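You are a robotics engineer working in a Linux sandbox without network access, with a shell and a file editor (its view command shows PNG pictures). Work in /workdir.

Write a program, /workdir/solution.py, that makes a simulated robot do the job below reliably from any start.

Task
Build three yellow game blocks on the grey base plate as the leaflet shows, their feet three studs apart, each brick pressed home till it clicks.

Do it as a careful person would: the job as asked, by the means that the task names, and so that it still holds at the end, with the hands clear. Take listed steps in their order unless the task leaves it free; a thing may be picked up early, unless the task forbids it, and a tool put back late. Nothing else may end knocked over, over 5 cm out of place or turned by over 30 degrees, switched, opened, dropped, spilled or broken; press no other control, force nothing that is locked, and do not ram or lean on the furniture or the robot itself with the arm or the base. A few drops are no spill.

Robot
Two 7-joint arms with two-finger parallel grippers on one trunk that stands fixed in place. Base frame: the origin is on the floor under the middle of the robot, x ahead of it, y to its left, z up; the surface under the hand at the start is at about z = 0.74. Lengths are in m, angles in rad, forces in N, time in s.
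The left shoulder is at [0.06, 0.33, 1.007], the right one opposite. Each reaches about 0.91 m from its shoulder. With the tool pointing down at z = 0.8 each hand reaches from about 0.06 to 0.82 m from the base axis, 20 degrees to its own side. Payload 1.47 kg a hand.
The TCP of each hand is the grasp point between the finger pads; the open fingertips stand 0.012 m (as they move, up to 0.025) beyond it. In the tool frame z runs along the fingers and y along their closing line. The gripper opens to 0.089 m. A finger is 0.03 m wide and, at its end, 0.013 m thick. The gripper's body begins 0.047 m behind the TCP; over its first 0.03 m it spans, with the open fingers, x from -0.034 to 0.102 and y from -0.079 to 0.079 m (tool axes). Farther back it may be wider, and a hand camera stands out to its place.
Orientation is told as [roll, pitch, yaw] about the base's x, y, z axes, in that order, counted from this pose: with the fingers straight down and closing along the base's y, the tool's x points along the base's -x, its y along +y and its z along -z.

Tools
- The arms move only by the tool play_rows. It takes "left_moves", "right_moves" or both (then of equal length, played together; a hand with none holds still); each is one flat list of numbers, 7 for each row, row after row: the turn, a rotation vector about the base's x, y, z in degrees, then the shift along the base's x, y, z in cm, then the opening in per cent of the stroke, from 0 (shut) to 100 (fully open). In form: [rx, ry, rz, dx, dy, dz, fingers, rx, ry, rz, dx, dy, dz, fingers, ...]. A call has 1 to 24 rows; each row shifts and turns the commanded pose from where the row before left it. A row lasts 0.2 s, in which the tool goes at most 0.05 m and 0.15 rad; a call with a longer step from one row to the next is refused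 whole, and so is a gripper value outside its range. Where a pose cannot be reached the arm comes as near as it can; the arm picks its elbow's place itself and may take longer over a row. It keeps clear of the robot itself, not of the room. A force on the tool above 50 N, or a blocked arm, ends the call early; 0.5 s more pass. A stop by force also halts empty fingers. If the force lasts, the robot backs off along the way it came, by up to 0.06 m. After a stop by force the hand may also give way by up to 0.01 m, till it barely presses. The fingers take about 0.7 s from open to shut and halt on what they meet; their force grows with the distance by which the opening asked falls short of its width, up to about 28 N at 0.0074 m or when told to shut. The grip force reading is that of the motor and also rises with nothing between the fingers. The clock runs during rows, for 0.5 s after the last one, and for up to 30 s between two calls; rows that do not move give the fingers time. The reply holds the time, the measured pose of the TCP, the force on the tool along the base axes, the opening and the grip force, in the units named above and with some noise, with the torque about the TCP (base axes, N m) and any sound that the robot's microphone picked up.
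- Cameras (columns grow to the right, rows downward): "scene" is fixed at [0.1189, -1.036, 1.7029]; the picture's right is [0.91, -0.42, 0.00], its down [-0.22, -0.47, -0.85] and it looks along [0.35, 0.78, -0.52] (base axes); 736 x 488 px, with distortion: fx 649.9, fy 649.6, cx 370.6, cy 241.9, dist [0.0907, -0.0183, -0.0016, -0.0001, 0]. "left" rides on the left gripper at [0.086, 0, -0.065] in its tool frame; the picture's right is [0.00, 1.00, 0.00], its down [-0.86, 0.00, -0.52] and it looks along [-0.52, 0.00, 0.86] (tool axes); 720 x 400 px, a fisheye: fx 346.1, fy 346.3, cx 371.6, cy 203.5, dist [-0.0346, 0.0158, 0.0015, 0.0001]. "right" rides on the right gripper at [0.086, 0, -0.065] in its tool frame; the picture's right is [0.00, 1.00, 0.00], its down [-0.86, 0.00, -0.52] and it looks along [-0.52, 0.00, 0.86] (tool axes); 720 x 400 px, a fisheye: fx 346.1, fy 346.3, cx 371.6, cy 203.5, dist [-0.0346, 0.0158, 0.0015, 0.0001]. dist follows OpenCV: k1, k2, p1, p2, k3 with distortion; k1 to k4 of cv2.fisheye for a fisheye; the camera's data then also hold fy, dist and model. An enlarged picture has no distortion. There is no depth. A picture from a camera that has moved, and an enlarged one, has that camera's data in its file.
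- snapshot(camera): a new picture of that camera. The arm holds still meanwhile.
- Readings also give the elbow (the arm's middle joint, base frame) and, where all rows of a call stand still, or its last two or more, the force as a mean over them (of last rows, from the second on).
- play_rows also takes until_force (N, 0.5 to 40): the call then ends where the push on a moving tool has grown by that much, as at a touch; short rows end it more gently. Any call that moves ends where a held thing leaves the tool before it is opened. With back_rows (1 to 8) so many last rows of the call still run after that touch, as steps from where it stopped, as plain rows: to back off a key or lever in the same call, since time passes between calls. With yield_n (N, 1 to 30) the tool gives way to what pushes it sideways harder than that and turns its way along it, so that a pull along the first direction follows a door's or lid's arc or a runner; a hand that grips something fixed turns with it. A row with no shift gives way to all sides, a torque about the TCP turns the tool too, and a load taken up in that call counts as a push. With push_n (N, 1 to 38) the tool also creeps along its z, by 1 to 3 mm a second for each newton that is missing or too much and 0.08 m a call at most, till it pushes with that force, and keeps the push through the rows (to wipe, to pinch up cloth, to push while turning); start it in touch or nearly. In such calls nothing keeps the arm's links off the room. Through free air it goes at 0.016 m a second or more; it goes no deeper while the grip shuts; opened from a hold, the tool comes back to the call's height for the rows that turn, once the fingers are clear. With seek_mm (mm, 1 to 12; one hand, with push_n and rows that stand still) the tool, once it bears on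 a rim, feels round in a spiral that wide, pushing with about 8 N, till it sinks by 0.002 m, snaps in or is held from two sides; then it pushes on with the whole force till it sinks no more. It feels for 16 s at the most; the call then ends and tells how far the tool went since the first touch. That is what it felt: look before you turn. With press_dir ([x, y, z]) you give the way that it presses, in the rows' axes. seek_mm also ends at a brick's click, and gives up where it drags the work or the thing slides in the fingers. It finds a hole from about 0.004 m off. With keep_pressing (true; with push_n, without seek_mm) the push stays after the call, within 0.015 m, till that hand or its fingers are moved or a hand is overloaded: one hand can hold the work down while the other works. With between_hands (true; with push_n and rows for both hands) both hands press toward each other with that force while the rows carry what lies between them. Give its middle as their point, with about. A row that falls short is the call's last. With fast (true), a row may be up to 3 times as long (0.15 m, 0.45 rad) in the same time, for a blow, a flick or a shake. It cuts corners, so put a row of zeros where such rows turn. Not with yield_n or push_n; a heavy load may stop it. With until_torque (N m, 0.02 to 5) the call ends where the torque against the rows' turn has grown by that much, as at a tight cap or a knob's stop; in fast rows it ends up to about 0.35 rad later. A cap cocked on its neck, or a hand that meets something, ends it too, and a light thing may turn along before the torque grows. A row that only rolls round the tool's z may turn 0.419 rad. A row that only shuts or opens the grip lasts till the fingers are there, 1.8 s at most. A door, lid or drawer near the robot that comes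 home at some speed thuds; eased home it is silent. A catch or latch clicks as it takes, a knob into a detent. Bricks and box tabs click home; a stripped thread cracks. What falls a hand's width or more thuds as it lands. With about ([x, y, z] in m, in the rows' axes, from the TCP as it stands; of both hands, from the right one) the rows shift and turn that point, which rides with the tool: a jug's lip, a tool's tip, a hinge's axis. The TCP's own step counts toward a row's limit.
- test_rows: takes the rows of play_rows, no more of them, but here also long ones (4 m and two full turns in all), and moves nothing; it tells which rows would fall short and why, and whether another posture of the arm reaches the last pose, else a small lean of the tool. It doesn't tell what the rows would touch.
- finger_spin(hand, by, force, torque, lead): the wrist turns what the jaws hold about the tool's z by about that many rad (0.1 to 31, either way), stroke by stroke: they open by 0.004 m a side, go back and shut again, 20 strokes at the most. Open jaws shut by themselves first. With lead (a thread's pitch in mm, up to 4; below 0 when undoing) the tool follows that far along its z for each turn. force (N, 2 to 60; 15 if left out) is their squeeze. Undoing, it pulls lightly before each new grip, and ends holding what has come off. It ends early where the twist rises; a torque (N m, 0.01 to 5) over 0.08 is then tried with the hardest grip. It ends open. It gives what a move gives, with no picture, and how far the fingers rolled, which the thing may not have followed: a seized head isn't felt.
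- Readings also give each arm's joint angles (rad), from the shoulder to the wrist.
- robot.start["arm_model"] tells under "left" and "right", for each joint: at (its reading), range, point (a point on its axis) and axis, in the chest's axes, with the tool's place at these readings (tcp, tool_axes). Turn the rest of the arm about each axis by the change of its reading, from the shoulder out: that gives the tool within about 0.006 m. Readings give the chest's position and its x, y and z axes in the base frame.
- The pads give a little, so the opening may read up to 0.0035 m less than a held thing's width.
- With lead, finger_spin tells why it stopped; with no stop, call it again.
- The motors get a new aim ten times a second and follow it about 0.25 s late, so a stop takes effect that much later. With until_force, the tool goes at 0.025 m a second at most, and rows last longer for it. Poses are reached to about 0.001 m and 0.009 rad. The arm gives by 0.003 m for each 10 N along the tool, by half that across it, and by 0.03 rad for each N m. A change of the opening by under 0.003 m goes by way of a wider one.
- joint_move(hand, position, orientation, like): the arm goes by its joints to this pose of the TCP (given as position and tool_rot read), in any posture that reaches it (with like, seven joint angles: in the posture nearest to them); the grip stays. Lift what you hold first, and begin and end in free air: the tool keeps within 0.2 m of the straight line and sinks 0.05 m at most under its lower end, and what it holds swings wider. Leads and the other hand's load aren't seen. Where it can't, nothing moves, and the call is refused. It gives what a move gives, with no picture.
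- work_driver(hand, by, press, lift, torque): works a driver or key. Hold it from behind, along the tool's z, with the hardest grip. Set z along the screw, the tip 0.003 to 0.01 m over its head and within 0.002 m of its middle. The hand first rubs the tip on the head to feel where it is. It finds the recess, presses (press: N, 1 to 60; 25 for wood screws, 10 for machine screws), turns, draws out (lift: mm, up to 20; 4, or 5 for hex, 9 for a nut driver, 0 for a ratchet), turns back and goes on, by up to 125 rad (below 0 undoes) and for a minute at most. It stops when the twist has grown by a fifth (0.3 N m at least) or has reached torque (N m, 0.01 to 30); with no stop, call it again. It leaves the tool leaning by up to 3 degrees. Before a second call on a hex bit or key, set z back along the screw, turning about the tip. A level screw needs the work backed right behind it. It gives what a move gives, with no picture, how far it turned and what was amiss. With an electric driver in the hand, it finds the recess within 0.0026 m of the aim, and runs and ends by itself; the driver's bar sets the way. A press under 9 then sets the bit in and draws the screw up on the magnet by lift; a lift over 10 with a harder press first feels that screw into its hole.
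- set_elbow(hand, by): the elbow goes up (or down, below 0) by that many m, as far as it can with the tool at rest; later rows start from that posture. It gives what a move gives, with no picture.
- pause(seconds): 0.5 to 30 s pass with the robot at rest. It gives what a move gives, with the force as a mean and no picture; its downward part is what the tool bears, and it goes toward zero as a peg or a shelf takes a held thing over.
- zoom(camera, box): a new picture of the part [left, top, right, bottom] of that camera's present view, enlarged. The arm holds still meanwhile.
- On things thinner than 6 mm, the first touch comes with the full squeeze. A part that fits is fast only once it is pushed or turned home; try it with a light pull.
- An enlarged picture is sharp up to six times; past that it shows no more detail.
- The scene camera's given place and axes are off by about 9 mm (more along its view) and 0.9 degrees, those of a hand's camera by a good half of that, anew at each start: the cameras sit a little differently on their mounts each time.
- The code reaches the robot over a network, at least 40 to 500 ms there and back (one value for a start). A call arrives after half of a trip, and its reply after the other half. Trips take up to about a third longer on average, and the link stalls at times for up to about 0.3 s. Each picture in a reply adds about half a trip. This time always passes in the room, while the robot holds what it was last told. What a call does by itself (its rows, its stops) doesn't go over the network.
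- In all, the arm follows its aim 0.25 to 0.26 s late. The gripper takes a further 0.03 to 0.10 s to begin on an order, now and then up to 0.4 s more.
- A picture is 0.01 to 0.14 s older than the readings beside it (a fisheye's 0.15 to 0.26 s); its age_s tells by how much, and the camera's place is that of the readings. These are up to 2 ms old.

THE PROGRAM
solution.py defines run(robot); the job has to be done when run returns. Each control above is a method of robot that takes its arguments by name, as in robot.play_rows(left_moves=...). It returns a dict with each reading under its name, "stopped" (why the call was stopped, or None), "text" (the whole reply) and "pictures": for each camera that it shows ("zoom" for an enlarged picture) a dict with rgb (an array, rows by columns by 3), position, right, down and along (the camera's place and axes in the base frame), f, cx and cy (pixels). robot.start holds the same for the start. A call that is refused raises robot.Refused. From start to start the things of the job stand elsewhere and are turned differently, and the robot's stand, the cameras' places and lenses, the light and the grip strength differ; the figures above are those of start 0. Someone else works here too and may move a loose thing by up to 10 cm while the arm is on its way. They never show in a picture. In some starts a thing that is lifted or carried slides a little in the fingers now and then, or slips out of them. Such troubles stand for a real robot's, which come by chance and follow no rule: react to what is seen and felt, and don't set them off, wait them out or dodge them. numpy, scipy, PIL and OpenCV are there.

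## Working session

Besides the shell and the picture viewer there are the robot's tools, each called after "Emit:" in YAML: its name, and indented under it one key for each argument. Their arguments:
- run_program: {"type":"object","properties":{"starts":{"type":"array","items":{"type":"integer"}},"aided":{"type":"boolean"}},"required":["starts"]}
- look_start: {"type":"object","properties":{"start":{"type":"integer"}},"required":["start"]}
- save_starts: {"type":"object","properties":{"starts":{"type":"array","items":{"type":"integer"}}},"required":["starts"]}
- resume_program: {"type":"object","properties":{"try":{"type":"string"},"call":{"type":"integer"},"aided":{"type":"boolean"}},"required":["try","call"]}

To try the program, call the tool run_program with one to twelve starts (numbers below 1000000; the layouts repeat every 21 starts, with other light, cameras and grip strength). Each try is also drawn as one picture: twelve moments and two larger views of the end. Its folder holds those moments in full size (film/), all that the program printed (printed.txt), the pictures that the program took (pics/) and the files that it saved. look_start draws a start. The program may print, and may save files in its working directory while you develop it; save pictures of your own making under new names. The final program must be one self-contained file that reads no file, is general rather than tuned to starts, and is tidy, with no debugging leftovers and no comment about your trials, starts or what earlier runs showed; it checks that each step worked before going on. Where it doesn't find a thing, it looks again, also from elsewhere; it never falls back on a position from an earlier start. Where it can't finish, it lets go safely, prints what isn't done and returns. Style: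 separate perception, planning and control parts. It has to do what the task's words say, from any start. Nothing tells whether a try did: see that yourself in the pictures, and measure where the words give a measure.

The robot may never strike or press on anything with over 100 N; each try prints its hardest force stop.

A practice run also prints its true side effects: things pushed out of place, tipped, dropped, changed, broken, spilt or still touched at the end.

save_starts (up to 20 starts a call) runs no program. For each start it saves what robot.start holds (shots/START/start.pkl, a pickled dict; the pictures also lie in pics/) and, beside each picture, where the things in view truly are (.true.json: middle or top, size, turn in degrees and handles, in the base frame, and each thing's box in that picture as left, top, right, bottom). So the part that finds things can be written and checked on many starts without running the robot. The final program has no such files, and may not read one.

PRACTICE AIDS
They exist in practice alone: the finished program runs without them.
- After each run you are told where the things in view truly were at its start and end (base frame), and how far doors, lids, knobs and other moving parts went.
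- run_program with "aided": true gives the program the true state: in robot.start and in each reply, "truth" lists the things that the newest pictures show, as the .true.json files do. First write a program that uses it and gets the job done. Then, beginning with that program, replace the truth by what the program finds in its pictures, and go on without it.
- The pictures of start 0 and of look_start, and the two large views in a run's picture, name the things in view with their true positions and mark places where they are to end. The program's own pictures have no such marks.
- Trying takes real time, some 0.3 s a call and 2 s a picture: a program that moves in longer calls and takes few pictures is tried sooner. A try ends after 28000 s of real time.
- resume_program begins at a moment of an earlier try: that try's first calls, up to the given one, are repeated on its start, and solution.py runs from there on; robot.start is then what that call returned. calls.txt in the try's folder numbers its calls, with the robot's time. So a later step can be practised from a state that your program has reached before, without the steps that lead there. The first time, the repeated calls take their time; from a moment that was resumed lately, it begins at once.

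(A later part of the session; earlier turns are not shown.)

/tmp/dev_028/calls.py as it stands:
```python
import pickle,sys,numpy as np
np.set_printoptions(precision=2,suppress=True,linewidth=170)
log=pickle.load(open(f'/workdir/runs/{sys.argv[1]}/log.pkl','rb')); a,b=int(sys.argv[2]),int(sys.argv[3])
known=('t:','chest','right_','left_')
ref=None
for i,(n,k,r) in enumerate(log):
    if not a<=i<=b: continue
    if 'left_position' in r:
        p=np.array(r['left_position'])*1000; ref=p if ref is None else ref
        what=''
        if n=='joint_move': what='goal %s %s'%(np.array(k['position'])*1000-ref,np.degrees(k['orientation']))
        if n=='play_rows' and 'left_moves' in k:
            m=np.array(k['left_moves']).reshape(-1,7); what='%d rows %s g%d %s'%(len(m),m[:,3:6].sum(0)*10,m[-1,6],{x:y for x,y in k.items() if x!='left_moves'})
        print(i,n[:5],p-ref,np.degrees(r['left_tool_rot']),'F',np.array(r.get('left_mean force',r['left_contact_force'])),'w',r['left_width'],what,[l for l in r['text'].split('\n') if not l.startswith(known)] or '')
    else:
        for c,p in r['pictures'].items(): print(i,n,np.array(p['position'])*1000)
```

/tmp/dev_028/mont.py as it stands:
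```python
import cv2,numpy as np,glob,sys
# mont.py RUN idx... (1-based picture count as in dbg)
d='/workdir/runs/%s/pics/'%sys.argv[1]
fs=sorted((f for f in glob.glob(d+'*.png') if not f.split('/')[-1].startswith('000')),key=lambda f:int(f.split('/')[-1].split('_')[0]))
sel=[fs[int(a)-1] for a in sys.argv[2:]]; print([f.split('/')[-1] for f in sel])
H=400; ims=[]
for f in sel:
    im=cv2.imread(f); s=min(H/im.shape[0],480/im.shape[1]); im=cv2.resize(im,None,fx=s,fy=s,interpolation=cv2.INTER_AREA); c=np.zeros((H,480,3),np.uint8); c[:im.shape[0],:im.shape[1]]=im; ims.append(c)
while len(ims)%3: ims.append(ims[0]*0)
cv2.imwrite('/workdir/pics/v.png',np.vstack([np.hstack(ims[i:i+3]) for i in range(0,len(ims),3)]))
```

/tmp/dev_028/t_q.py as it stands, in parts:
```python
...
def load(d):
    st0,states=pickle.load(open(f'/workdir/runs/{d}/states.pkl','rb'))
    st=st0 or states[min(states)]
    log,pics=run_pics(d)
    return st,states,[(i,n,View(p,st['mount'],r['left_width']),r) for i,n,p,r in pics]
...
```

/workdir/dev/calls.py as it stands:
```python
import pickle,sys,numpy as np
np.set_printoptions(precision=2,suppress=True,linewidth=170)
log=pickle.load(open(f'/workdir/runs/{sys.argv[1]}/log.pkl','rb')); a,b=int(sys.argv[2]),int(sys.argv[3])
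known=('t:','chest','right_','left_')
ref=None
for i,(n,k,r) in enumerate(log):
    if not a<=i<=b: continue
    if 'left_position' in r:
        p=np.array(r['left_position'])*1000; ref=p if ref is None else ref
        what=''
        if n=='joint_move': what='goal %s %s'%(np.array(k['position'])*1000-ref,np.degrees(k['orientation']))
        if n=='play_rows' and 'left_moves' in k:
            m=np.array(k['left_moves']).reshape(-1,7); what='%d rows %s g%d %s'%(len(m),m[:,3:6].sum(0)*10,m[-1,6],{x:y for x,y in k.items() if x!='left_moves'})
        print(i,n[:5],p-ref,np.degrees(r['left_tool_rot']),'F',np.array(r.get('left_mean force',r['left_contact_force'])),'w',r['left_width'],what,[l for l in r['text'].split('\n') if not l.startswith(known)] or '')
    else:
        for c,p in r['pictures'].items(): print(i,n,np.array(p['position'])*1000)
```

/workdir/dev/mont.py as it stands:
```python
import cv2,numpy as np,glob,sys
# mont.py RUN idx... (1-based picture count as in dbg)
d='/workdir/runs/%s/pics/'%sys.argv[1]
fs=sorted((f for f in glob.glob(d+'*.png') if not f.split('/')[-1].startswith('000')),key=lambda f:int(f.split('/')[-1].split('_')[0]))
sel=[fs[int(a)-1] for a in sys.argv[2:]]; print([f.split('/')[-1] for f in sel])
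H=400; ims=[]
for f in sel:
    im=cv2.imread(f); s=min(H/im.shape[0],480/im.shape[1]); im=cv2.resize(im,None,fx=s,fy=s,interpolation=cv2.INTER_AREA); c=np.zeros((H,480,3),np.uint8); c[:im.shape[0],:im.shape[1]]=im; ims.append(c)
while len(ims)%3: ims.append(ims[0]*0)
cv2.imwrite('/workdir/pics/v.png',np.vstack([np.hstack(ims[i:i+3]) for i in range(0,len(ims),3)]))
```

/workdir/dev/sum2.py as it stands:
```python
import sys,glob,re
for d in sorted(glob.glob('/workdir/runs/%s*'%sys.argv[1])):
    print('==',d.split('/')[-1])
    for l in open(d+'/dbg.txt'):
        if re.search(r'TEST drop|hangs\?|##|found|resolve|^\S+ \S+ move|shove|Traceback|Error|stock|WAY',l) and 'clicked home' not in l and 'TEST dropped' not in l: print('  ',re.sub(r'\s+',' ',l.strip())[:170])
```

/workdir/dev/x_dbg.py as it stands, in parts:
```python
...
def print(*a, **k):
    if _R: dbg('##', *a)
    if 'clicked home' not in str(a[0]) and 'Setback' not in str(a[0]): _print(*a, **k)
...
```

```bash
cd /workdir/dev; python3 sum2.py 030_start1; python3 sum2.py 030_start5; python3 sum2.py 030_start9
```

```text
== 030_start1
   34/9 52s stock 15 unsure 0 unaccounted 0 [534.15 305.82 739.99][ 0. 0. 88.44]
   193/37 244s TEST drop 1 [28.49 9.51 30.75][ -0.06 -0.34 -113.03]
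   211/41 264s stock 11 unsure 1 unaccounted 1 [531.33 305.25 739.99][ 0. 0. 88.38]
   222/44 282s found True [522.73 333.91 749.7 ] tilt 0
   222/44 282s resolve 0.026956132757151086 [ 9.74 -20.32 1.71 -20.17]
   222/44 282s move [526.11 342.36 775.91][68.24 30. ] 0.032 0.042 0.24
   230/45 294s hangs? lying (np.float64(0.67), '[ 0.02 0.22 -0. ][ 0. 0. -0.03]') hanging 0.20
   276/54 354s TEST drop 0 [68.75 -1.14 30.02][ -0.54 0.19 -13.59]
   294/58 376s stock 10 unsure 0 unaccounted 0 [529.97 304.92 739.99][ 0. -0. 88.7]
   308/62 401s found True [573.61 372.46 748.26] tilt 89
   308/62 401s resolve inf [ 12.9 -38.61 5.03 17.78]
   308/62 401s move [573.61 372.46 767.35][1.86 0. ] 0.032 0.042 0.40
   318/63 422s hangs? lying (np.float64(0.75), '[-0.02 0.02 0. ][-0. -0. 0.05]') hanging 0.11
   336/67 450s found True [494.65 421.93 747.88] tilt 90
   336/67 450s resolve inf [ 63.13 50.03 4.71 -50.55]
   336/67 450s move [502.97 415.64 766.99][142.89 0. ] 0.032 0.042 0.38
   361/71 494s found True [486.12 430.3 744.81] tilt 0
   403/79 552s TEST drop 0 [-12.57 -77.25 30.95][ 0.12 -0.27 -14.89]
   421/83 574s stock 9 unsure 0 unaccounted 0 [531.26 304.71 739.99][-0. 0. 88.92]
   519/99 686s TEST drop 0 [ 92.88 -15.98 36.73][-0.26 0.03 33. ]
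   537/103 708s stock 7 unsure 0 unaccounted 0 [529.58 303.3 739.99][-0. 0. 89.24]
   582/113 771s found True [541.11 389.8 747.19] tilt 19
   582/113 771s resolve inf [142.71 -11.16 -19.74 73.11]
   582/113 771s move [544.26 399.75 767.15][72.45 0. ] 0.032 0.042 0.11
   590/114 782s hangs? lying (np.float64(0.71), '[0.03 0.04 0. ][-0. -0. 0.06]') hanging 0.21
   713/135 919s TEST drop 2 [55.96 2.55 43.58][-0. -0.09 -0.08]
   731/139 942s stock 3 unsure 0 unaccounted 1 [527.55 301.79 739.99][-0. -0. 89.12]
   744/142 963s found True [526. 357.65 768.71] tilt 1
   744/142 963s resolve 0.0026658018246910956 [-0.59 2.59 1.52 0.06]
   744/142 963s move [526. 357.65 791.16][89.2 0. ] 0.016 0.026 0.00
   752/143 976s hangs? lying (np.float64(0.69), '[-0.17 -0.06 -0. ][-0. 0. -0.01]') hanging 0.25
   766/146 997s TEST drop 0 [94.69 1.39 47.06][-0.16 -0.08 0.15]
   784/150 1019s stock 4 unsure 0 unaccounted 0 [527.6 301.82 739.99][-0. 0. 89.11]
   844/161 1103s TEST drop 1 [-55.2 -7.27 52.66][ -0.3 0.22 -11.6 ]
   864/165 1128s stock 3 unsure 0 unaccounted 0 [526.45 301.75 739.99][-0. -0. 89.31]
   878/169 1153s found True [579.77 244.16 747.97] tilt 89
   878/169 1153s resolve inf [ 0.57 -58.54 -24.07 44.06]
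   878/169 1153s move [580.53 244.36 769.61][-165.31 15. ] 0.032 0.042 0.59
   901/173 1194s found True [605.04 252.67 744.71] tilt 0
   1039/199 1381s ## The blocks' tops are 0.1, 0.2, 0.2 mm from their places.
   1042/199 1387s ## All three blocks are built.
== 030_start14
   34/9 55s stock 15 unsure 0 unaccounted 0 [485.43 206.85 739.55][ 0. 0. 93.59]
   107/23 158s TEST drop 1 [57.35 13.03 29.39][ -0.25 -0.04 -20.66]
   125/27 182s stock 13 unsure 1 unaccounted 1 [485.41 206.83 739.55][-0. 0. 93.3]
   138/30 204s found True [469.31 263.37 749.23] tilt 1
   138/30 204s resolve 0.008762542253424106 [ 1.14 4.52 1.68 -18.61]
   138/30 204s move [469.31 263.37 771.6 ][74.65 0. ] 0.016 0.026 0.00
   146/31 216s hangs? lying (np.float64(0.71), '[ 0.1 0.04 -0. ][ 0. 0. -0.1]') hanging 0.18
   191/40 278s TEST drop 2 [-56.04 -8.38 29.35][-0.25 0. -0.04]
   211/44 304s stock 12 unsure 1 unaccounted 1 [484.55 206.83 739.55][ 0. 0. 93.8]
   222/47 324s found True [496.77 152.03 749.24] tilt 1
   222/47 324s resolve 0.0006702669173161568 [ 0.33 -0.5 1.69 0.33]
   222/47 324s move [507.17 152.79 771.35][-175.84 0. ] 0.032 0.042 0.11
   230/48 339s hangs? lying (np.float64(0.69), '[-0.28 0.24 0. ][ 0. 0. -0.01]') hanging 0.05
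   279/57 406s TEST drop 2 [-73.67 -0.3 44.89][ 0.2 -0.34 -73.62]
   299/61 434s stock 11 unsure 0 unaccounted 0 [485.09 206.82 739.55][-0. 0. 93.54]
   313/65 457s found True [499.29 101.81 746.35] tilt 179
   313/65 457s resolve inf [ -7.66 113.66 8.4 18.7 ]
   313/65 457s move [499.91 102.06 769.68][ 22.24 -15. ] 0.016 0.026 1.48
   336/69 497s found True [491.58 64.75 746.62] tilt 178
   336/69 497s resolve inf [ 2.39 150.22 8.66 63.67]
   336/69 497s move [491.32 64.13 769.96][-112.8 -15. ] 0.016 0.026 1.46
   359/73 538s found True [501.59 51.54 746.23] tilt 179
   359/73 538s resolve inf [ -6.94 164.05 8.28 -73.64]
   359/73 538s move [501.82 50.91 769.66][-70.09 -15. ] 0.016 0.026 1.48
   383/77 582s found True [500.65 64.13 746.89] tilt 176
   383/77 582s resolve inf [ -6.45 151.7 8.92 60.27]
   383/77 582s move [500.35 63.52 769.14][-116.2 -15. ] 0.016 0.026 1.46
   406/81 625s found True [499.22 64.1 746.14] tilt 179
   406/81 625s resolve inf [ -5.39 151.4 8.19 -75.46]
   406/81 625s move [499.43 63.46 769.55][-71.92 -15. ] 0.016 0.026 1.46
   430/85 669s found True [491.4 64.69 746.3 ] tilt 178
   430/85 669s resolve inf [ 2.57 150.29 8.35 59.08]
   430/85 669s move [491.09 64.09 769.61][-117.39 -15. ] 0.016 0.026 1.46
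   453/89 712s found True [477.69 59.05 746.33] tilt 178
   453/89 712s resolve inf [ 16.6 155.06 8.37 58.57]
   453/89 712s move [477.37 58.45 769.67][-117.89 -15. ] 0.016 0.026 1.46
   476/93 755s found True [470.55 62.63 746.37] tilt 178
   476/93 755s resolve inf [ 23.51 151.02 8.42 58.64]
   476/93 755s move [470.24 62.04 769.72][-117.83 -15. ] 0.016 0.026 1.47
   499/97 797s found True [460.24 64.21 746.25] tilt 179
   499/97 797s resolve inf [ 33.54 148.9 8.3 58.83]
   499/97 797s move [459.93 63.61 769.71][-117.63 -15. ] 0.016 0.026 1.48
   522/101 840s found True [449.78 62.34 746.58] tilt 179
   522/101 840s resolve inf [ 44.23 150.03 8.63 58.8 ]
   522/101 840s move [449.46 61.74 769.88][-117.66 -15. ] 0.016 0.026 1.49
   545/105 882s found True [453.8 62.35 746.14] tilt 180
   545/105 882s resolve inf [ 40.1 150.36 8.18 62.41]
   545/105 882s move [453.53 61.74 769.65][-114.06 -15. ] 0.016 0.026 1.46
   568/109 923s found True [459.77 64.21 745.87] tilt 179
   568/109 923s resolve inf [ 34.02 148.8 7.91 -72.26]
   568/109 923s move [453.48 80.34 770.57][-68.71 -30. ] 0.016 0.026 1.51
   592/113 968s found True [455.91 74.07 755.3 ] tilt 90
   592/113 968s resolve inf [ 35.05 134.54 12.58 62.02]
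   592/113 968s move [448.74 58.31 770.8 ][-114.44 30. ] 0.016 0.026 0.43
   617/117 1011s found True [456.91 71.9 744.43] tilt 1
   626/119 1027s TEST drop 0 [-74.33 21.66 28.86][-0.15 -0.16 48.07]
   646/123 1057s stock 10 unsure 0 unaccounted 1 [485.16 206.69 739.55][-0. 0. 93.55]
   671/130 1102s found True [437.45 111.09 746.38] tilt 179
   671/130 1102s resolve inf [ 53.49 100.73 8.43 -56.19]
   671/130 1102s move [437.86 110.56 769.71][-52.6 -15. ] 0.016 0.026 1.48
   695/134 1149s found True [447.22 66.52 746.36] tilt 179
   695/134 1149s resolve inf [ 46.36 145.82 8.4 33.8 ]
   695/134 1149s move [446.68 66.11 769.76][-142.62 -15. ] 0.016 0.026 1.48
   718/138 1194s found True [445.75 66.06 746.27] tilt 179
   718/138 1194s resolve inf [ 47.86 146.21 8.32 33.73]
   718/138 1194s move [445.21 65.65 769.67][-142.69 -15. ] 0.016 0.026 1.47
   741/142 1238s found True [446.26 66.07 746.28] tilt 179
   741/142 1238s resolve inf [ 47.36 146.21 8.33 33.89]
   741/142 1238s move [445.73 65.66 769.75][-142.52 -15. ] 0.016 0.026 1.47
   764/146 1282s found True [446.7 67.42 746.4 ] tilt 179
   764/146 1282s resolve inf [ 46.84 144.89 8.45 34. ]
   764/146 1282s move [446.16 67.01 769.84][-142.42 -15. ] 0.016 0.026 1.47
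   787/150 1326s found True [442.92 63.46 746.33] tilt 179
   787/150 1326s resolve inf [ 50.86 148.6 8.37 34.15]
   787/150 1326s move [442.39 63.05 769.78][-142.27 -15. ] 0.016 0.026 1.47
   810/154 1370s found True [447.51 66.73 746.25] tilt 180
   810/154 1370s resolve inf [ 46.12 145.55 8.29 34.4 ]
   810/154 1370s move [446.98 66.32 769.73][-142.01 -15. ] 0.016 0.026 1.47
   833/158 1414s found True [444.91 67.17 746.45] tilt 178
   833/158 1414s resolve inf [ 48.74 144.86 8.49 34.23]
   833/158 1414s move [444.38 66.76 769.76][-142.18 -15. ] 0.016 0.026 1.47
   856/162 1459s found True [446.59 66.38 745.96] tilt 179
   856/162 1459s resolve inf [ 47.12 145.77 8. 33.38]
   856/162 1459s move [446.05 65.98 769.34][-143.04 -15. ] 0.016 0.026 1.46
   879/166 1503s found True [442.92 64.53 746.31] tilt 179
   879/166 1503s resolve inf [ 50.77 147.55 8.36 33.36]
   879/166 1503s move [442.38 64.13 769.68][-143.05 -15. ] 0.016 0.026 1.48
   902/170 1547s found True [445.26 66.21 746.41] tilt 179
   902/170 1547s resolve inf [ 48.36 145.99 8.46 33.74]
   902/170 1547s move [444.72 65.81 769.9 ][-142.67 -15. ] 0.016 0.026 1.47
   925/174 1590s found True [446.4 66.51 746.26] tilt 179
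   925/174 1590s resolve inf [ 47.18 145.8 8.31 33.36]
   925/174 1590s move [445.86 66.1 769.66][-143.06 -15. ] 0.016 0.026 1.47
   948/178 1634s found True [446.1 65.76 746.35] tilt 176
   948/178 1634s resolve inf [ 47.88 146.59 8.39 34.07]
   948/178 1634s move [446.1 65.76 766.19][-142.35 0. ] 0.016 0.026 2.22
   971/182 1678s found True [450.2 69.4 746.19] tilt 179
   971/182 1678s resolve inf [ 43.23 143.15 8.24 34.24]
   971/182 1678s move [449.67 68.99 769.62][-142.17 -15. ] 0.016 0.026 1.46
   994/186 1722s found True [447.11 66.81 746.32] tilt 180
   994/186 1722s resolve inf [ 46.53 145.45 8.37 34.29]
   994/186 1722s move [446.58 66.4 769.83][-142.12 -15. ] 0.016 0.026 1.46
   1017/190 1765s found True [446.74 67.17 746.44] tilt 179
   1017/190 1765s resolve inf [ 46.8 145.15 8.49 34.49]
   1017/190 1765s move [446.21 66.75 769.85][-141.92 -15. ] 0.016 0.026 1.48
   1040/194 1809s found True [442.69 67.29 746.39] tilt 178
   1040/194 1809s resolve inf [ 50.96 144.6 8.43 32.84]
   1040/194 1809s move [442.15 66.89 769.7 ][-143.57 -15. ] 0.016 0.026 1.47
   1063/198 1853s found True [440.72 63.37 746.57] tilt 178
   1063/198 1853s resolve inf [ 53.18 148.36 8.61 32.71]
   1063/198 1853s move [440.18 62.97 769.83][-143.7 -15. ] 0.016 0.026 1.47
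   1086/202 1895s found True [445.48 65.09 746.28] tilt 179
   1086/202 1895s resolve inf [ 48.2 147.15 8.33 32.58]
   1086/202 1895s move [444.94 64.69 769.74][-143.83 -15. ] 0.016 0.026 1.47
   1109/206 1938s found True [446.16 67.67 746.21] tilt 179
   1109/206 1938s resolve inf [ 47.35 144.62 8.25 32.43]
   1109/206 1938s move [445.61 67.27 769.62][-143.99 -15. ] 0.016 0.026 1.47
   1132/210 1982s found True [447.12 67.17 746.32] tilt 179
   1132/210 1982s resolve inf [ 46.52 145.05 8.36 32.66]
   1132/210 1982s move [446.58 66.77 769.75][-143.76 -15. ] 0.016 0.026 1.46
   1155/214 2026s found True [446.34 67.22 746.2 ] tilt 178
   1155/214 2026s resolve inf [ 47.17 145.13 8.24 31.8 ]
   1155/214 2026s move [445.79 66.83 769.52][-144.61 -15. ] 0.016 0.026 1.47
   1178/218 2070s found True [446.71 67.58 746.06] tilt 179
   1178/218 2070s resolve inf [ 46.8 144.73 8.11 33.14]
   1178/218 2070s move [446.17 67.18 769.46][-143.27 -15. ] 0.016 0.026 1.48
   1201/222 2113s found True [447.7 66.92 746.61] tilt 178
   1201/222 2113s resolve inf [ 45.99 145.26 8.66 33.32]
   1201/222 2113s move [447.16 66.52 769.87][-143.1 -15. ] 0.016 0.026 1.48
   1224/226 2158s found True [446.47 64.45 746.56] tilt 176
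   1224/226 2158s resolve inf [ 47.5 148.07 8.6 31.15]
   1224/226 2158s move [445.91 64.07 768.88][-145.26 -15. ] 0.016 0.026 1.46
   1247/230 2201s found True [447.11 67.01 746.18] tilt 179
   1247/230 2201s resolve inf [ 46.51 145.23 8.22 31.33]
   1247/230 2201s move [446.55 66.63 769.64][-145.08 -15. ] 0.016 0.026 1.48
   1270/234 2244s found True [446.11 67.16 746.62] tilt 176
   1270/234 2244s resolve inf [ 47.69 145.35 8.65 29.51]
   1270/234 2244s move [445.55 66.79 768.9 ][-146.91 -15. ] 0.016 0.026 1.46
   1293/238 2288s found True [445.83 67.14 746.55] tilt 177
   1293/238 2288s resolve inf [ 47.96 145.25 8.59 28.54]
   1293/238 2288s move [445.26 66.78 769.16][-147.88 -15. ] 0.016 0.026 1.46
   1316/242 2333s found True [445.59 68.41 746.41] tilt 178
   1316/242 2333s resolve inf [ 47.97 143.66 8.45 29.45]
   1316/242 2333s move [445.02 68.04 769.7 ][-146.96 -15. ] 0.016 0.026 1.48
   1339/246 2377s found True [440.19 63.67 746.26] tilt 179
   1339/246 2377s resolve inf [ 53.65 148.12 8.3 29.39]
   1339/246 2377s move [439.62 63.31 769.7 ][-147.02 -15. ] 0.016 0.026 1.46
   1362/250 2422s found True [446.01 67.51 746.22] tilt 179
   1362/250 2422s resolve inf [ 47.5 144.78 8.27 29.3 ]
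   1362/250 2422s move [445.45 67.14 769.61][-147.11 -15. ] 0.016 0.026 1.48
   1385/254 2466s found True [445.57 68.9 746.62] tilt 178
   1385/254 2466s resolve inf [ 47.94 143.16 8.67 24.22]
   1385/254 2466s move [444.98 68.59 769.9 ][-152.19 -15. ] 0.016 0.026 1.48
   1408/258 2509s found True [453.26 64.56 746.26] tilt 178
   1408/258 2509s resolve inf [ 40.64 148.06 8.3 68.54]
   1408/258 2509s move [453.06 63.92 769.59][-107.88 -15. ] 0.016 0.026 1.46
   1431/262 2551s found True [452.1 62.53 746.48] tilt 178
   1431/262 2551s resolve inf [ 41.93 149.98 8.52 68.52]
   1431/262 2551s move [451.89 61.89 769.74][-107.9 -15. ] 0.016 0.026 1.48
   1454/266 2592s found True [464.97 52.61 747.65] tilt 90
   1454/266 2592s resolve inf [ 24.85 161.66 4.88 25.92]
   1454/266 2592s move [456.37 55.59 770.71][-19.1 -30. ] 0.032 0.040 0.91
   1480/270 2642s found True [458.89 84.12 744.59] tilt 0
   1489/272 2658s TEST drop 1 [-61.45 8.23 45.17][ -0.13 0.08 -11.81]
   1509/276 2684s stock 9 unsure 0 unaccounted 2 [485.11 206.84 739.55][-0. 0. 93.55]
   1522/279 2707s found True [481.69 144.25 758.63] tilt 0
   1522/279 2707s resolve 0.08699312436087182 [ 7.12 70.34 11.08 75.31]
   1522/279 2707s move [481.69 144.25 781.18][78.87 0. ] 0.016 0.026 0.00
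   1530/280 2722s hangs? lying (np.float64(0.55), '[-0.04 0.19 0. ][-0. -0. -0.04]') hanging 0.18
   1587/291 2800s TEST drop 0 [110.71 -29.77 29.05][ -0.04 -0.18 -58.4 ]
   1607/295 2825s stock 9 unsure 0 unaccounted 1 [484.3 208.39 739.55][ 0. -0. 94.]
   1631/300 2868s TEST drop 0 [ 86.86 -20.16 29.45][ 0.24 0.02 101.97]
   1649/304 2890s stock 9 unsure 1 unaccounted 2 [484.57 208.19 739.55][-0. 0. 93.99]
   1662/307 2912s found True [496.91 293.02 746.8 ] tilt 19
   1662/307 2912s resolve inf [ 26.06 -10.22 -0.5 82.88]
   1662/307 2912s move [496.85 291.82 770.8 ][ 86.9 -30. ] 0.032 0.042 0.16
   1672/308 2929s hangs? lying (np.float64(0.73), '[0.34 0.21 0. ][ 0. -0. -0.11]') hanging 0.09
   1701/315 2976s found True [535.95 333.57 744.61] tilt 0
   2069/380 3448s ## Setback at brick 15: no loose brick is in sight.
   2087/384 3475s stock 0 unsure 0 unaccounted 1 [488.02 208.64 739.55][-0. 0. 94.94]
   2100/387 3496s ## Setback at brick 15: no loose brick is in sight.
   2114/391 3520s stock 0 unsure 0 unaccounted 1 [487.74 208.66 739.55][-0. 0. 94.93]
   2127/394 3540s ## Setback at brick 15: no loose brick is in sight.
   2145/398 3570s stock 0 unsure 0 unaccounted 1 [488.05 208.67 739.55][-0. 0. 94.94]
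   2156/401 3589s ## Setback at brick 15: no loose brick is in sight.
   2172/405 3616s stock 0 unsure 0 unaccounted 1 [488.06 208.44 739.55][-0. 0. 94.93]
   2185/408 3637s ## Setback at brick 15: no loose brick is in sight.
   2199/412 3662s stock 0 unsure 0 unaccounted 1 [487.87 208.35 739.55][ 0. 0. 94.96]
   2215/415 3695s ## Not done: 1 of the 15 bricks are not on the plate.
== 030_start5
   34/9 60s stock 15 unsure 0 unaccounted 0 [519.34 242.68 739.74][ 0. 0. 15.33]
   42/10 78s ## Setback at brick 1: the fingers did not close on the brick as planned.
   60/14 108s stock 15 unsure 0 unaccounted 0 [519.16 242.58 739.74][ 0. -0. 15.31]
   114/24 186s found True [533.17 83.83 744.66] tilt 0
   123/26 204s TEST drop 2 [-7.78 -0.32 29.66][-0.09 0.24 89.78]
   141/30 230s stock 14 unsure 1 unaccounted 1 [519.3 242.03 739.74][ 0. -0. 15.42]
   154/33 254s found True [512.28 239.24 749.47] tilt 1
   154/33 254s resolve 0.0010435672260796017 [-1.03 -0.1 1.73 -0.06]
   154/33 254s move [512.28 239.24 772. ][105.37 0. ] 0.016 0.026 0.00
   162/34 268s hangs? lying (np.float64(0.76), '[ 0.58 0.02 -0. ][0. 0. 0.07]') hanging 0.14
   209/41 340s ## Brick 2 may not be home.
   222/44 363s found True [511.98 241.27 749.56] tilt 1
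   222/44 363s resolve 0.00044311606447090595 [ 0.13 -0.33 1.82 -0.4 ]
   222/44 363s move [511.98 241.27 772.1 ][-74.89 0. ] 0.016 0.026 0.00
   230/45 378s hangs? lying (np.float64(0.74), '[-0.06 -0.22 -0. ][-0. -0. -0.07]') hanging 0.11
   278/54 453s TEST drop 1 [48.85 19.49 29.25][ -0. 0.05 117.04]
   296/58 478s stock 13 unsure 1 unaccounted 1 [517.51 244.11 739.74][ 0. -0. 15.86]
   307/61 498s found True [558.99 276.54 749.5 ] tilt 1
   307/61 498s resolve 0.027796074582178608 [ -7.32 11.91 1.76 -63.43]
   307/61 498s move [558.99 276.54 771.97][132.46 0. ] 0.016 0.026 0.00
   315/62 513s hangs? lying (np.float64(0.74), '[ 0.32 -0.01 0. ][0. 0. 0.04]') hanging 0.08
   520/99 811s TEST drop 1 [-0.67 5.3 37.1 ][ 0.43 -0.06 97.96]
   538/103 837s stock 7 unsure 0 unaccounted 1 [512.27 243.79 739.74][-0. -0. 16.64]
   549/106 858s found True [510.92 248.3 759.08] tilt 1
   549/106 858s resolve 0.0057254536875622555 [4.88 0.05 1.74 8.13]
   549/106 858s move [510.92 248.3 781.59][114.75 0. ] 0.016 0.026 0.00
   557/107 873s hangs? lying (np.float64(0.73), '[ 0.02 0.23 -0. ][0. 0. 0.07]') hanging 0.12
   638/122 999s TEST drop 2 [-55.73 0.01 41.56][ 0.24 -0.35 -179.92]
   658/126 1031s stock 5 unsure 0 unaccounted 1 [512.3 243.69 739.74][ 0. -0. 16.68]
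   669/129 1052s found True [459.09 227.79 768.48] tilt 1
   669/129 1052s resolve 0.000552950333787088 [0.32 0.27 1.54 0.68]
   669/129 1052s move [459.09 227.79 790.62][107.36 0. ] 0.032 0.042 0.00
   677/130 1067s hangs? lying (np.float64(0.69), '[-0.06 0.24 0. ][0. 0. 0.04]') hanging 0.17
   691/133 1090s TEST drop 2 [-56.23 0.15 41.84][ 0.08 -0.07 -0.11]
   711/137 1122s stock 5 unsure 0 unaccounted 1 [512.32 243.53 739.74][ 0. -0. 16.67]
   722/140 1143s found True [459.18 226.57 768.78] tilt 9
   722/140 1143s resolve inf [ 0.02 -0.25 1.89 0.03]
   722/140 1143s move [459.18 226.57 789.52][106.88 0. ] 0.032 0.042 0.00
   730/141 1158s hangs? lying False hanging 0.67
   730/141 1158s ## The plate hangs on the brick; it is pried off.
   734/142 1163s hangs? lying (np.float64(0.7), '[-1.17 -1.03 -0. ][0. 0. 0.03]') hanging 0.09
   752/146 1194s stock 5 unsure 0 unaccounted 0 [511.13 242.88 739.74][-0. -0. 15.84]
   766/149 1218s TEST drop 1 [-59.32 -14. 42.69][ 0.04 0.36 16.59]
   782/153 1240s stock 6 unsure 0 unaccounted 0 [511.41 242.14 739.74][ 0. -0. 16.6]
   896/171 1399s TEST drop 1 [44.96 -8.38 47.37][ -0.05 0.14 -11.87]
   914/175 1428s stock 4 unsure 0 unaccounted 0 [509.11 241.68 739.74][ 0. -0. 17.62]
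   930/179 1457s found True [550.68 192.44 747.99] tilt 90
   930/179 1457s resolve inf [-33.91 -63.54 -14.14 -18.57]
   930/179 1457s move [550.68 192.44 767.13][-105.41 0. ] 0.032 0.042 0.41
   955/183 1511s found True [568.88 190.17 747.98] tilt 90
   955/183 1511s resolve inf [-17.37 -71.13 -14.15 4.52]
   955/183 1511s move [571.95 200.14 767.09][-107.09 0. ] 0.032 0.042 0.38
   978/187 1557s found True [585.44 187. 744.59] tilt 0
   1223/227 1906s ## The blocks' tops are 0.1, 0.1, 0.1 mm from their places.
   1226/227 1913s ## All three blocks are built.
== 030_start9
   34/9 52s stock 15 unsure 0 unaccounted 0 [535.04 326.86 740.09][ 0. 0. 62.22]
   115/24 156s TEST drop 0 [103.71 -67.84 29.69][ -0. -0.02 -27.79]
   133/28 180s stock 13 unsure 0 unaccounted 0 [531.98 327.16 740.09][ 0. -0. 62.46]
   147/32 203s found True [636.14 393.57 748.22] tilt 91
   147/32 203s resolve inf [ 48.14 -73.47 4.98 -33.57]
   147/32 203s move [636.48 392.86 769.91][-64.78 -15. ] 0.032 0.042 0.45
   174/36 251s found True [638.07 367.37 745.27] tilt 0
   213/44 303s TEST drop 2 [ 65.35 -15.3 44.27][ 0.04 0.15 86.43]
   231/48 324s stock 12 unsure 1 unaccounted 1 [531.19 327.91 740.09][-0. 0. 62.86]
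   244/51 346s found True [584.24 374.17 748.64] tilt 15
   244/51 346s resolve inf [121.19 -16.99 0.71 41.38]
   244/51 346s move [589.4 353.83 771.22][104.25 0. ] 0.016 0.028 0.31
   252/52 360s hangs? lying (np.float64(0.69), '[0.16 0.15 0. ][ 0. -0. 0.01]') hanging 0.16
   301/61 432s TEST drop 1 [15.96 12.73 30.13][ 0.18 -0.05 64.72]
   319/65 454s stock 11 unsure 1 unaccounted 1 [530.19 328.33 740.09][ 0. 0. 62.88]
   330/68 471s found True [526.72 349.09 749.77] tilt 0
   330/68 471s resolve 0.020004357108988003 [ 12.4 -8.78 1.67 -25.48]
   330/68 471s move [513.98 365.77 772.41][127.37 0. ] 0.016 0.026 0.11
   332/68 479s ## Setback at brick 5: the fingers met something on the way down.
   354/74 514s ## Setback at brick 5: the plate is not found from close.
   368/78 533s stock 11 unsure 1 unaccounted 1 [531.28 330.03 740.09][-0. 0. 62.94]
   381/81 554s found True [527.67 350.67 749.87] tilt 1
   381/81 554s resolve 0.019924992432074917 [ 12.46 -8.62 1.77 -25.43]
   381/81 554s move [514.91 367.33 772.41][-52.54 0. ] 0.016 0.026 0.11
   389/81 574s ## Setback at brick 5: stopped (left hand): the held thing left the tool; the commanded pose is now the measured one.
   403/85 590s stock 11 unsure 1 unaccounted 1 [528.42 327.25 740.09][-0. 0. 63.05]
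   414/88 610s found True [532.24 352.22 749.78] tilt 1
   414/88 610s resolve 0.026167314097253196 [ 7.77 -16.07 1.68 -37.87]
   414/88 610s move [532.24 353.63 776.27][90.15 30. ] 0.016 0.038 0.38
   422/89 624s hangs? lying False hanging 0.02
   422/89 624s ## The plate hangs on the brick; it is pried off.
   426/90 628s hangs? lying False hanging 0.01
   426/90 628s ## The plate hangs on the brick; it is pried off.
   430/91 633s hangs? lying False hanging 0.02
   430/91 633s ## The plate hangs on the brick; it is pried off.
   434/92 639s hangs? lying False hanging 0.02
   434/92 639s ## The plate hangs on the brick; it is pried off.
   438/93 644s hangs? lying False hanging 0.01
   440/93 647s ## Setback at brick 5: a brick does not come off the plate.
   454/97 668s stock 11 unsure 1 unaccounted 1 [508.48 347.06 740.09][ 0. 0. 14.33]
   465/100 687s found True [531.95 351.39 749.77] tilt 1
   465/100 687s resolve 0.01869743218134272 [ -1.99 -15.62 1.68 -13.59]
   465/100 687s move [530.75 351.38 775.96][-179.36 30. ] 0.032 0.042 0.16
   473/101 703s hangs? lying (np.float64(0.75), '[-0. 0.04 -0. ][0. 0. 0.16]') hanging 0.23
   616/125 879s TEST drop 0 [53.08 -8.13 36.1 ][ 0.12 -0.42 76.77]
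   644/131 919s ## Setback at brick 8: the plate is not found from close.
   658/135 939s stock 7 unsure 0 unaccounted 1 [506.43 347.83 740.09][ 0. 0. 14.81]
   671/138 960s found True [559.92 353.34 759.28] tilt 0
   671/138 960s resolve 0.05701939884371467 [ -8.3 -53.12 1.59 -14.94]
   671/138 960s move [559.92 353.34 781.87][89.83 0. ] 0.016 0.026 0.00
   679/139 974s hangs? lying (np.float64(0.72), '[1.19 0.15 0. ][ 0. -0. -0.14]') hanging 0.15
   724/148 1033s TEST drop 2 [55.52 0.47 37.86][ -0.32 0.75 -179.81]
   742/152 1055s stock 6 unsure 0 unaccounted 1 [506.96 346.99 740.09][ 0. 0. 14.91]
   753/155 1073s found True [560.33 361.68 759.31] tilt 0
   753/155 1073s resolve 0.0009980959890359253 [-0.86 0.47 1.61 0.09]
   753/155 1073s move [560.33 361.68 781.48][104.97 0. ] 0.032 0.042 0.00
   761/156 1087s hangs? lying (np.float64(0.7), '[-0.02 0.36 0. ][ 0. -0. -0.01]') hanging 0.08
   917/182 1280s TEST drop 0 [56.06 13.93 46.36][-0.03 -0.01 14.98]
   935/186 1304s stock 4 unsure 0 unaccounted 0 [505.7 345.51 740.09][ 0. 0. 15.05]
   944/188 1319s TEST drop 2 [56.45 -0.72 45.9 ][0.23 0.17 0.09]
   962/192 1340s stock 3 unsure 0 unaccounted 1 [505.86 345.61 740.09][ 0. 0. 15.09]
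   973/195 1358s found True [560.24 359.5 768.88] tilt 1
   973/195 1358s resolve 0.0008954956824395907 [-0.03 -0.88 1.59 0.06]
   973/195 1358s move [560.24 359.5 791. ][105.04 0. ] 0.032 0.042 0.00
   981/196 1372s hangs? lying (np.float64(0.7), '[-0.1 0.53 0. ][ 0. -0. -0.03]') hanging 0.13
   1018/202 1420s ## Brick 12 may not be home.
   1031/205 1439s found True [559.14 360.13 768.4 ] tilt 1
   1031/205 1439s resolve 0.00021476619233227939 [-0.2 0.08 1.11 -0.02]
   1228/239 1692s ## The blocks' tops are 0.2, 0.1, 0.1 mm from their places.
   1231/239 1698s ## All three blocks are built.
```

```bash
cd /workdir/dev; python3 sum2.py 030_start14 | grep -v stock | head -90
```

```text
== 030_start14
   107/23 158s TEST drop 1 [57.35 13.03 29.39][ -0.25 -0.04 -20.66]
   138/30 204s found True [469.31 263.37 749.23] tilt 1
   138/30 204s resolve 0.008762542253424106 [ 1.14 4.52 1.68 -18.61]
   138/30 204s move [469.31 263.37 771.6 ][74.65 0. ] 0.016 0.026 0.00
   146/31 216s hangs? lying (np.float64(0.71), '[ 0.1 0.04 -0. ][ 0. 0. -0.1]') hanging 0.18
   191/40 278s TEST drop 2 [-56.04 -8.38 29.35][-0.25 0. -0.04]
   222/47 324s found True [496.77 152.03 749.24] tilt 1
   222/47 324s resolve 0.0006702669173161568 [ 0.33 -0.5 1.69 0.33]
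   222/47 324s move [507.17 152.79 771.35][-175.84 0. ] 0.032 0.042 0.11
   230/48 339s hangs? lying (np.float64(0.69), '[-0.28 0.24 0. ][ 0. 0. -0.01]') hanging 0.05
   279/57 406s TEST drop 2 [-73.67 -0.3 44.89][ 0.2 -0.34 -73.62]
   313/65 457s found True [499.29 101.81 746.35] tilt 179
   313/65 457s resolve inf [ -7.66 113.66 8.4 18.7 ]
   313/65 457s move [499.91 102.06 769.68][ 22.24 -15. ] 0.016 0.026 1.48
   336/69 497s found True [491.58 64.75 746.62] tilt 178
   336/69 497s resolve inf [ 2.39 150.22 8.66 63.67]
   336/69 497s move [491.32 64.13 769.96][-112.8 -15. ] 0.016 0.026 1.46
   359/73 538s found True [501.59 51.54 746.23] tilt 179
   359/73 538s resolve inf [ -6.94 164.05 8.28 -73.64]
   359/73 538s move [501.82 50.91 769.66][-70.09 -15. ] 0.016 0.026 1.48
   383/77 582s found True [500.65 64.13 746.89] tilt 176
   383/77 582s resolve inf [ -6.45 151.7 8.92 60.27]
   383/77 582s move [500.35 63.52 769.14][-116.2 -15. ] 0.016 0.026 1.46
   406/81 625s found True [499.22 64.1 746.14] tilt 179
   406/81 625s resolve inf [ -5.39 151.4 8.19 -75.46]
   406/81 625s move [499.43 63.46 769.55][-71.92 -15. ] 0.016 0.026 1.46
   430/85 669s found True [491.4 64.69 746.3 ] tilt 178
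   430/85 669s resolve inf [ 2.57 150.29 8.35 59.08]
   430/85 669s move [491.09 64.09 769.61][-117.39 -15. ] 0.016 0.026 1.46
   453/89 712s found True [477.69 59.05 746.33] tilt 178
   453/89 712s resolve inf [ 16.6 155.06 8.37 58.57]
   453/89 712s move [477.37 58.45 769.67][-117.89 -15. ] 0.016 0.026 1.46
   476/93 755s found True [470.55 62.63 746.37] tilt 178
   476/93 755s resolve inf [ 23.51 151.02 8.42 58.64]
   476/93 755s move [470.24 62.04 769.72][-117.83 -15. ] 0.016 0.026 1.47
   499/97 797s found True [460.24 64.21 746.25] tilt 179
   499/97 797s resolve inf [ 33.54 148.9 8.3 58.83]
   499/97 797s move [459.93 63.61 769.71][-117.63 -15. ] 0.016 0.026 1.48
   522/101 840s found True [449.78 62.34 746.58] tilt 179
   522/101 840s resolve inf [ 44.23 150.03 8.63 58.8 ]
   522/101 840s move [449.46 61.74 769.88][-117.66 -15. ] 0.016 0.026 1.49
   545/105 882s found True [453.8 62.35 746.14] tilt 180
   545/105 882s resolve inf [ 40.1 150.36 8.18 62.41]
   545/105 882s move [453.53 61.74 769.65][-114.06 -15. ] 0.016 0.026 1.46
   568/109 923s found True [459.77 64.21 745.87] tilt 179
   568/109 923s resolve inf [ 34.02 148.8 7.91 -72.26]
   568/109 923s move [453.48 80.34 770.57][-68.71 -30. ] 0.016 0.026 1.51
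   592/113 968s found True [455.91 74.07 755.3 ] tilt 90
   592/113 968s resolve inf [ 35.05 134.54 12.58 62.02]
   592/113 968s move [448.74 58.31 770.8 ][-114.44 30. ] 0.016 0.026 0.43
   617/117 1011s found True [456.91 71.9 744.43] tilt 1
   626/119 1027s TEST drop 0 [-74.33 21.66 28.86][-0.15 -0.16 48.07]
   671/130 1102s found True [437.45 111.09 746.38] tilt 179
   671/130 1102s resolve inf [ 53.49 100.73 8.43 -56.19]
   671/130 1102s move [437.86 110.56 769.71][-52.6 -15. ] 0.016 0.026 1.48
   695/134 1149s found True [447.22 66.52 746.36] tilt 179
   695/134 1149s resolve inf [ 46.36 145.82 8.4 33.8 ]
   695/134 1149s move [446.68 66.11 769.76][-142.62 -15. ] 0.016 0.026 1.48
   718/138 1194s found True [445.75 66.06 746.27] tilt 179
   718/138 1194s resolve inf [ 47.86 146.21 8.32 33.73]
   718/138 1194s move [445.21 65.65 769.67][-142.69 -15. ] 0.016 0.026 1.47
   741/142 1238s found True [446.26 66.07 746.28] tilt 179
   741/142 1238s resolve inf [ 47.36 146.21 8.33 33.89]
   741/142 1238s move [445.73 65.66 769.75][-142.52 -15. ] 0.016 0.026 1.47
   764/146 1282s found True [446.7 67.42 746.4 ] tilt 179
   764/146 1282s resolve inf [ 46.84 144.89 8.45 34. ]
   764/146 1282s move [446.16 67.01 769.84][-142.42 -15. ] 0.016 0.026 1.47
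   787/150 1326s found True [442.92 63.46 746.33] tilt 179
   787/150 1326s resolve inf [ 50.86 148.6 8.37 34.15]
   787/150 1326s move [442.39 63.05 769.78][-142.27 -15. ] 0.016 0.026 1.47
   810/154 1370s found True [447.51 66.73 746.25] tilt 180
   810/154 1370s resolve inf [ 46.12 145.55 8.29 34.4 ]
   810/154 1370s move [446.98 66.32 769.73][-142.01 -15. ] 0.016 0.026 1.47
   833/158 1414s found True [444.91 67.17 746.45] tilt 178
   833/158 1414s resolve inf [ 48.74 144.86 8.49 34.23]
   833/158 1414s move [444.38 66.76 769.76][-142.18 -15. ] 0.016 0.026 1.47
   856/162 1459s found True [446.59 66.38 745.96] tilt 179
   856/162 1459s resolve inf [ 47.12 145.77 8. 33.38]
   856/162 1459s move [446.05 65.98 769.34][-143.04 -15. ] 0.016 0.026 1.46
   879/166 1503s found True [442.92 64.53 746.31] tilt 179
   879/166 1503s resolve inf [ 50.77 147.55 8.36 33.36]
   879/166 1503s move [442.38 64.13 769.68][-143.05 -15. ] 0.016 0.026 1.48
   902/170 1547s found True [445.26 66.21 746.41] tilt 179
   902/170 1547s resolve inf [ 48.36 145.99 8.46 33.74]
   902/170 1547s move [444.72 65.81 769.9 ][-142.67 -15. ] 0.016 0.026 1.47
   925/174 1590s found True [446.4 66.51 746.26] tilt 179
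   925/174 1590s resolve inf [ 47.18 145.8 8.31 33.36]
   925/174 1590s move [445.86 66.1 769.66][-143.06 -15. ] 0.016 0.026 1.47
   948/178 1634s found True [446.1 65.76 746.35] tilt 176
```

```bash
cd /workdir/dev; cat > moves.py <<'E'
import pickle,sys,numpy as np,glob
# list the moments at which things not near the hand changed place (aided runs)
for d in sorted(glob.glob('/workdir/runs/%s*'%sys.argv[1])):
    log=pickle.load(open(d+'/log.pkl','rb')); seen={}
    t=0
    for i,(n,k,r) in enumerate(log):
        t=r.get('t',t)
        if not r.get('pictures') or not r.get('truth'): continue
        if len(sys.argv)>2:
            p=np.array(list(map(float,sys.argv[2:4])))
            for th in r['truth']:
                c=tuple(np.round(th['centre'],3))
                if np.linalg.norm(np.array(c[:2])-p)<0.11 and c[1]<0.03: seen.setdefault(c,[]).append(i)
    for c,v in seen.items(): print(c,v[0],v[-1])
E
python3 moves.py 030_start14 0.43 -0.02; python3 calls.py 030_start9 330 334 | cut -c1-200;  python3 calls.py 030_start9 383 389 | cut -c1-200; python3 calls.py 030_start9 416 422 | cut -c1-200; python3 mont.py 030_start9 66 67 68 72 88 89
```

```text
(np.float64(0.432), np.float64(0.016), np.float64(0.746)) 0 336
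(np.float64(0.428), np.float64(-0.074), np.float64(0.746)) 346 2212
330 zoom [523.6 261.1 891.7]
331 play_ [0. 0. 0.] [ -0.29   0.23 127.02] F [-0.04  0.29 -0.12] w 0.0257 8 rows [ -9.14  18.08 -10.04] g29 {} ["left joints allow a turn about the tool's z of: [1.745, -4.887]", 'stops so far: 1, th
332 play_ [  1.8   0.8 -38.5] [  0.23   0.29 127.48] F [0.3 0.2 1.2] w 0.0257 1 rows [  0.36  -0.02 -41.94] g29 {'until_force': 4} ["left joints allow a turn about the tool's z of: [1.92, -4.887]", 's
333 play_ [ 8.4 37.3 53.6] [  -0.11    9.63 -164.21] F [-0.32 -0.02  0.22] w 0.089 13 rows [ 6.97 36.55 90.86] g100 {} ["left joints allow a turn about the tool's z of: [3.142, -3.665]", 'stops so far
334 joint [ 8.8 36.9 52.2] [   0.11    9.8  -164.5 ] F [ 0.6 -0.4  0.2] w 0.089 goal [ 8.77 37.35 52.36] [   0.12    9.71 -164.35] ['stops so far: 1, the hardest at 50 N']
383 joint [0. 0. 0.] [   0.11    0.   -161.  ] F [-0.1 -0.3  0. ] w 0.0256 goal [-0.05  0.04 -0.37] [   0.03    0.06 -161.21] ['stops so far: 1, the hardest at 50 N']
384 play_ [ -5.7   6.3 -21.1] [  0.11  -0.11 -52.71] F [ 0.1   0.12 -0.15] w 0.0256 17 rows [ -4.85   7.24 -20.27] g29 {} ["left joints allow a turn about the tool's z of: [5.061, -1.745]", 'stops so 
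385 play_ [ -3.7   7.6 -59. ] [  0.11  -0.11 -52.31] F [-0.7 -0.3  2.2] w 0.0256 1 rows [  0.79   0.98 -41.54] g29 {'until_force': 4} ["left joints allow a turn about the tool's z of: [5.236, -1.745]"
386 joint [ -2.1   8.4 -60.5] [  0.63  -0.4  -52.2 ] F [-1.6  0.5  9.4] w 0.0259 goal [ -4.91   7.28 -65.64] [  0.     0.   -52.54] ['stops so far: 1, the hardest at 50 N']
387 play_ [ -1.5   8.  -59. ] [  0.69  -0.52 -52.71] F [ 0.38  0.43 11.79] w 0.0119 1 rows [0. 0. 0.] g0 {} ["left joints allow a turn about the tool's z of: [5.236, -1.745]", 'stops so far: 1, the ha
388 pause [ -1.5   8.  -59. ] [  0.69  -0.52 -52.71] F [ 0.91  0.28 12.85] w 0.0119  ['stops so far: 1, the hardest at 50 N']
389 joint [ -1.8   7.8 -51.6] [  0.69  -0.52 -52.71] F [ 0.  -0.1 -0.2] w 0.0 goal [ -1.5   8.  -51. ] [  0.69  -0.52 -52.71] ['stops so far: 1, the hardest at 50 N', 'stopped (left hand): the held th
416 play_ [0. 0. 0.] [ 0.29 29.97 90.3 ] F [-0.3  0.2  0.1] w 0.0374 1 rows [  0.63 -23.04 -36.7 ] g42 {'until_force': 4} ["left joints allow a turn about the tool's z of: [0.524, -5.585]", 'stops so 
417 joint [ 0.8 -0.5 -1.7] [ 0.29 29.97 90.3 ] F [ 0.1  0.2 -0.4] w 0.0374 goal [ 0.73 -0.14 -2.  ] [-0.   30.   90.15] ['stops so far: 1, the hardest at 50 N']
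418 play_ [ 0.9 -0.3 -1.2] [ 0.17 29.91 90.18] F [0.2  0.27 0.93] w 0.0159 1 rows [0. 0. 0.] g0 {} ["left joints allow a turn about the tool's z of: [0.524, -5.585]", 'stops so far: 1, the hardest at 
419 pause [ 0.9 -0.3 -1.2] [ 0.17 29.91 90.18] F [0.42 0.24 1.19] w 0.0159  ['stops so far: 1, the hardest at 50 N']
420 joint [ 0.9 -0.3  7. ] [ 0.29 29.97 90.18] F [ 0.  -0.4  0.2] w 0.0159 goal [ 0.9 -0.3  6.8] [ 0.17 29.91 90.18] ['stops so far: 1, the hardest at 50 N']
421 pause [1.1 0.2 7. ] [ 0.29 29.91 90.18] F [ 0.07 -0.22 -0.01] w 0.0159  ['stops so far: 1, the hardest at 50 N']
422 zoom [533.  311.2 884.1]
['363_zoom.png', '367_zoom.png', '372_zoom.png', '389_zoom.png', '461_zoom.png', '469_zoom.png']
```

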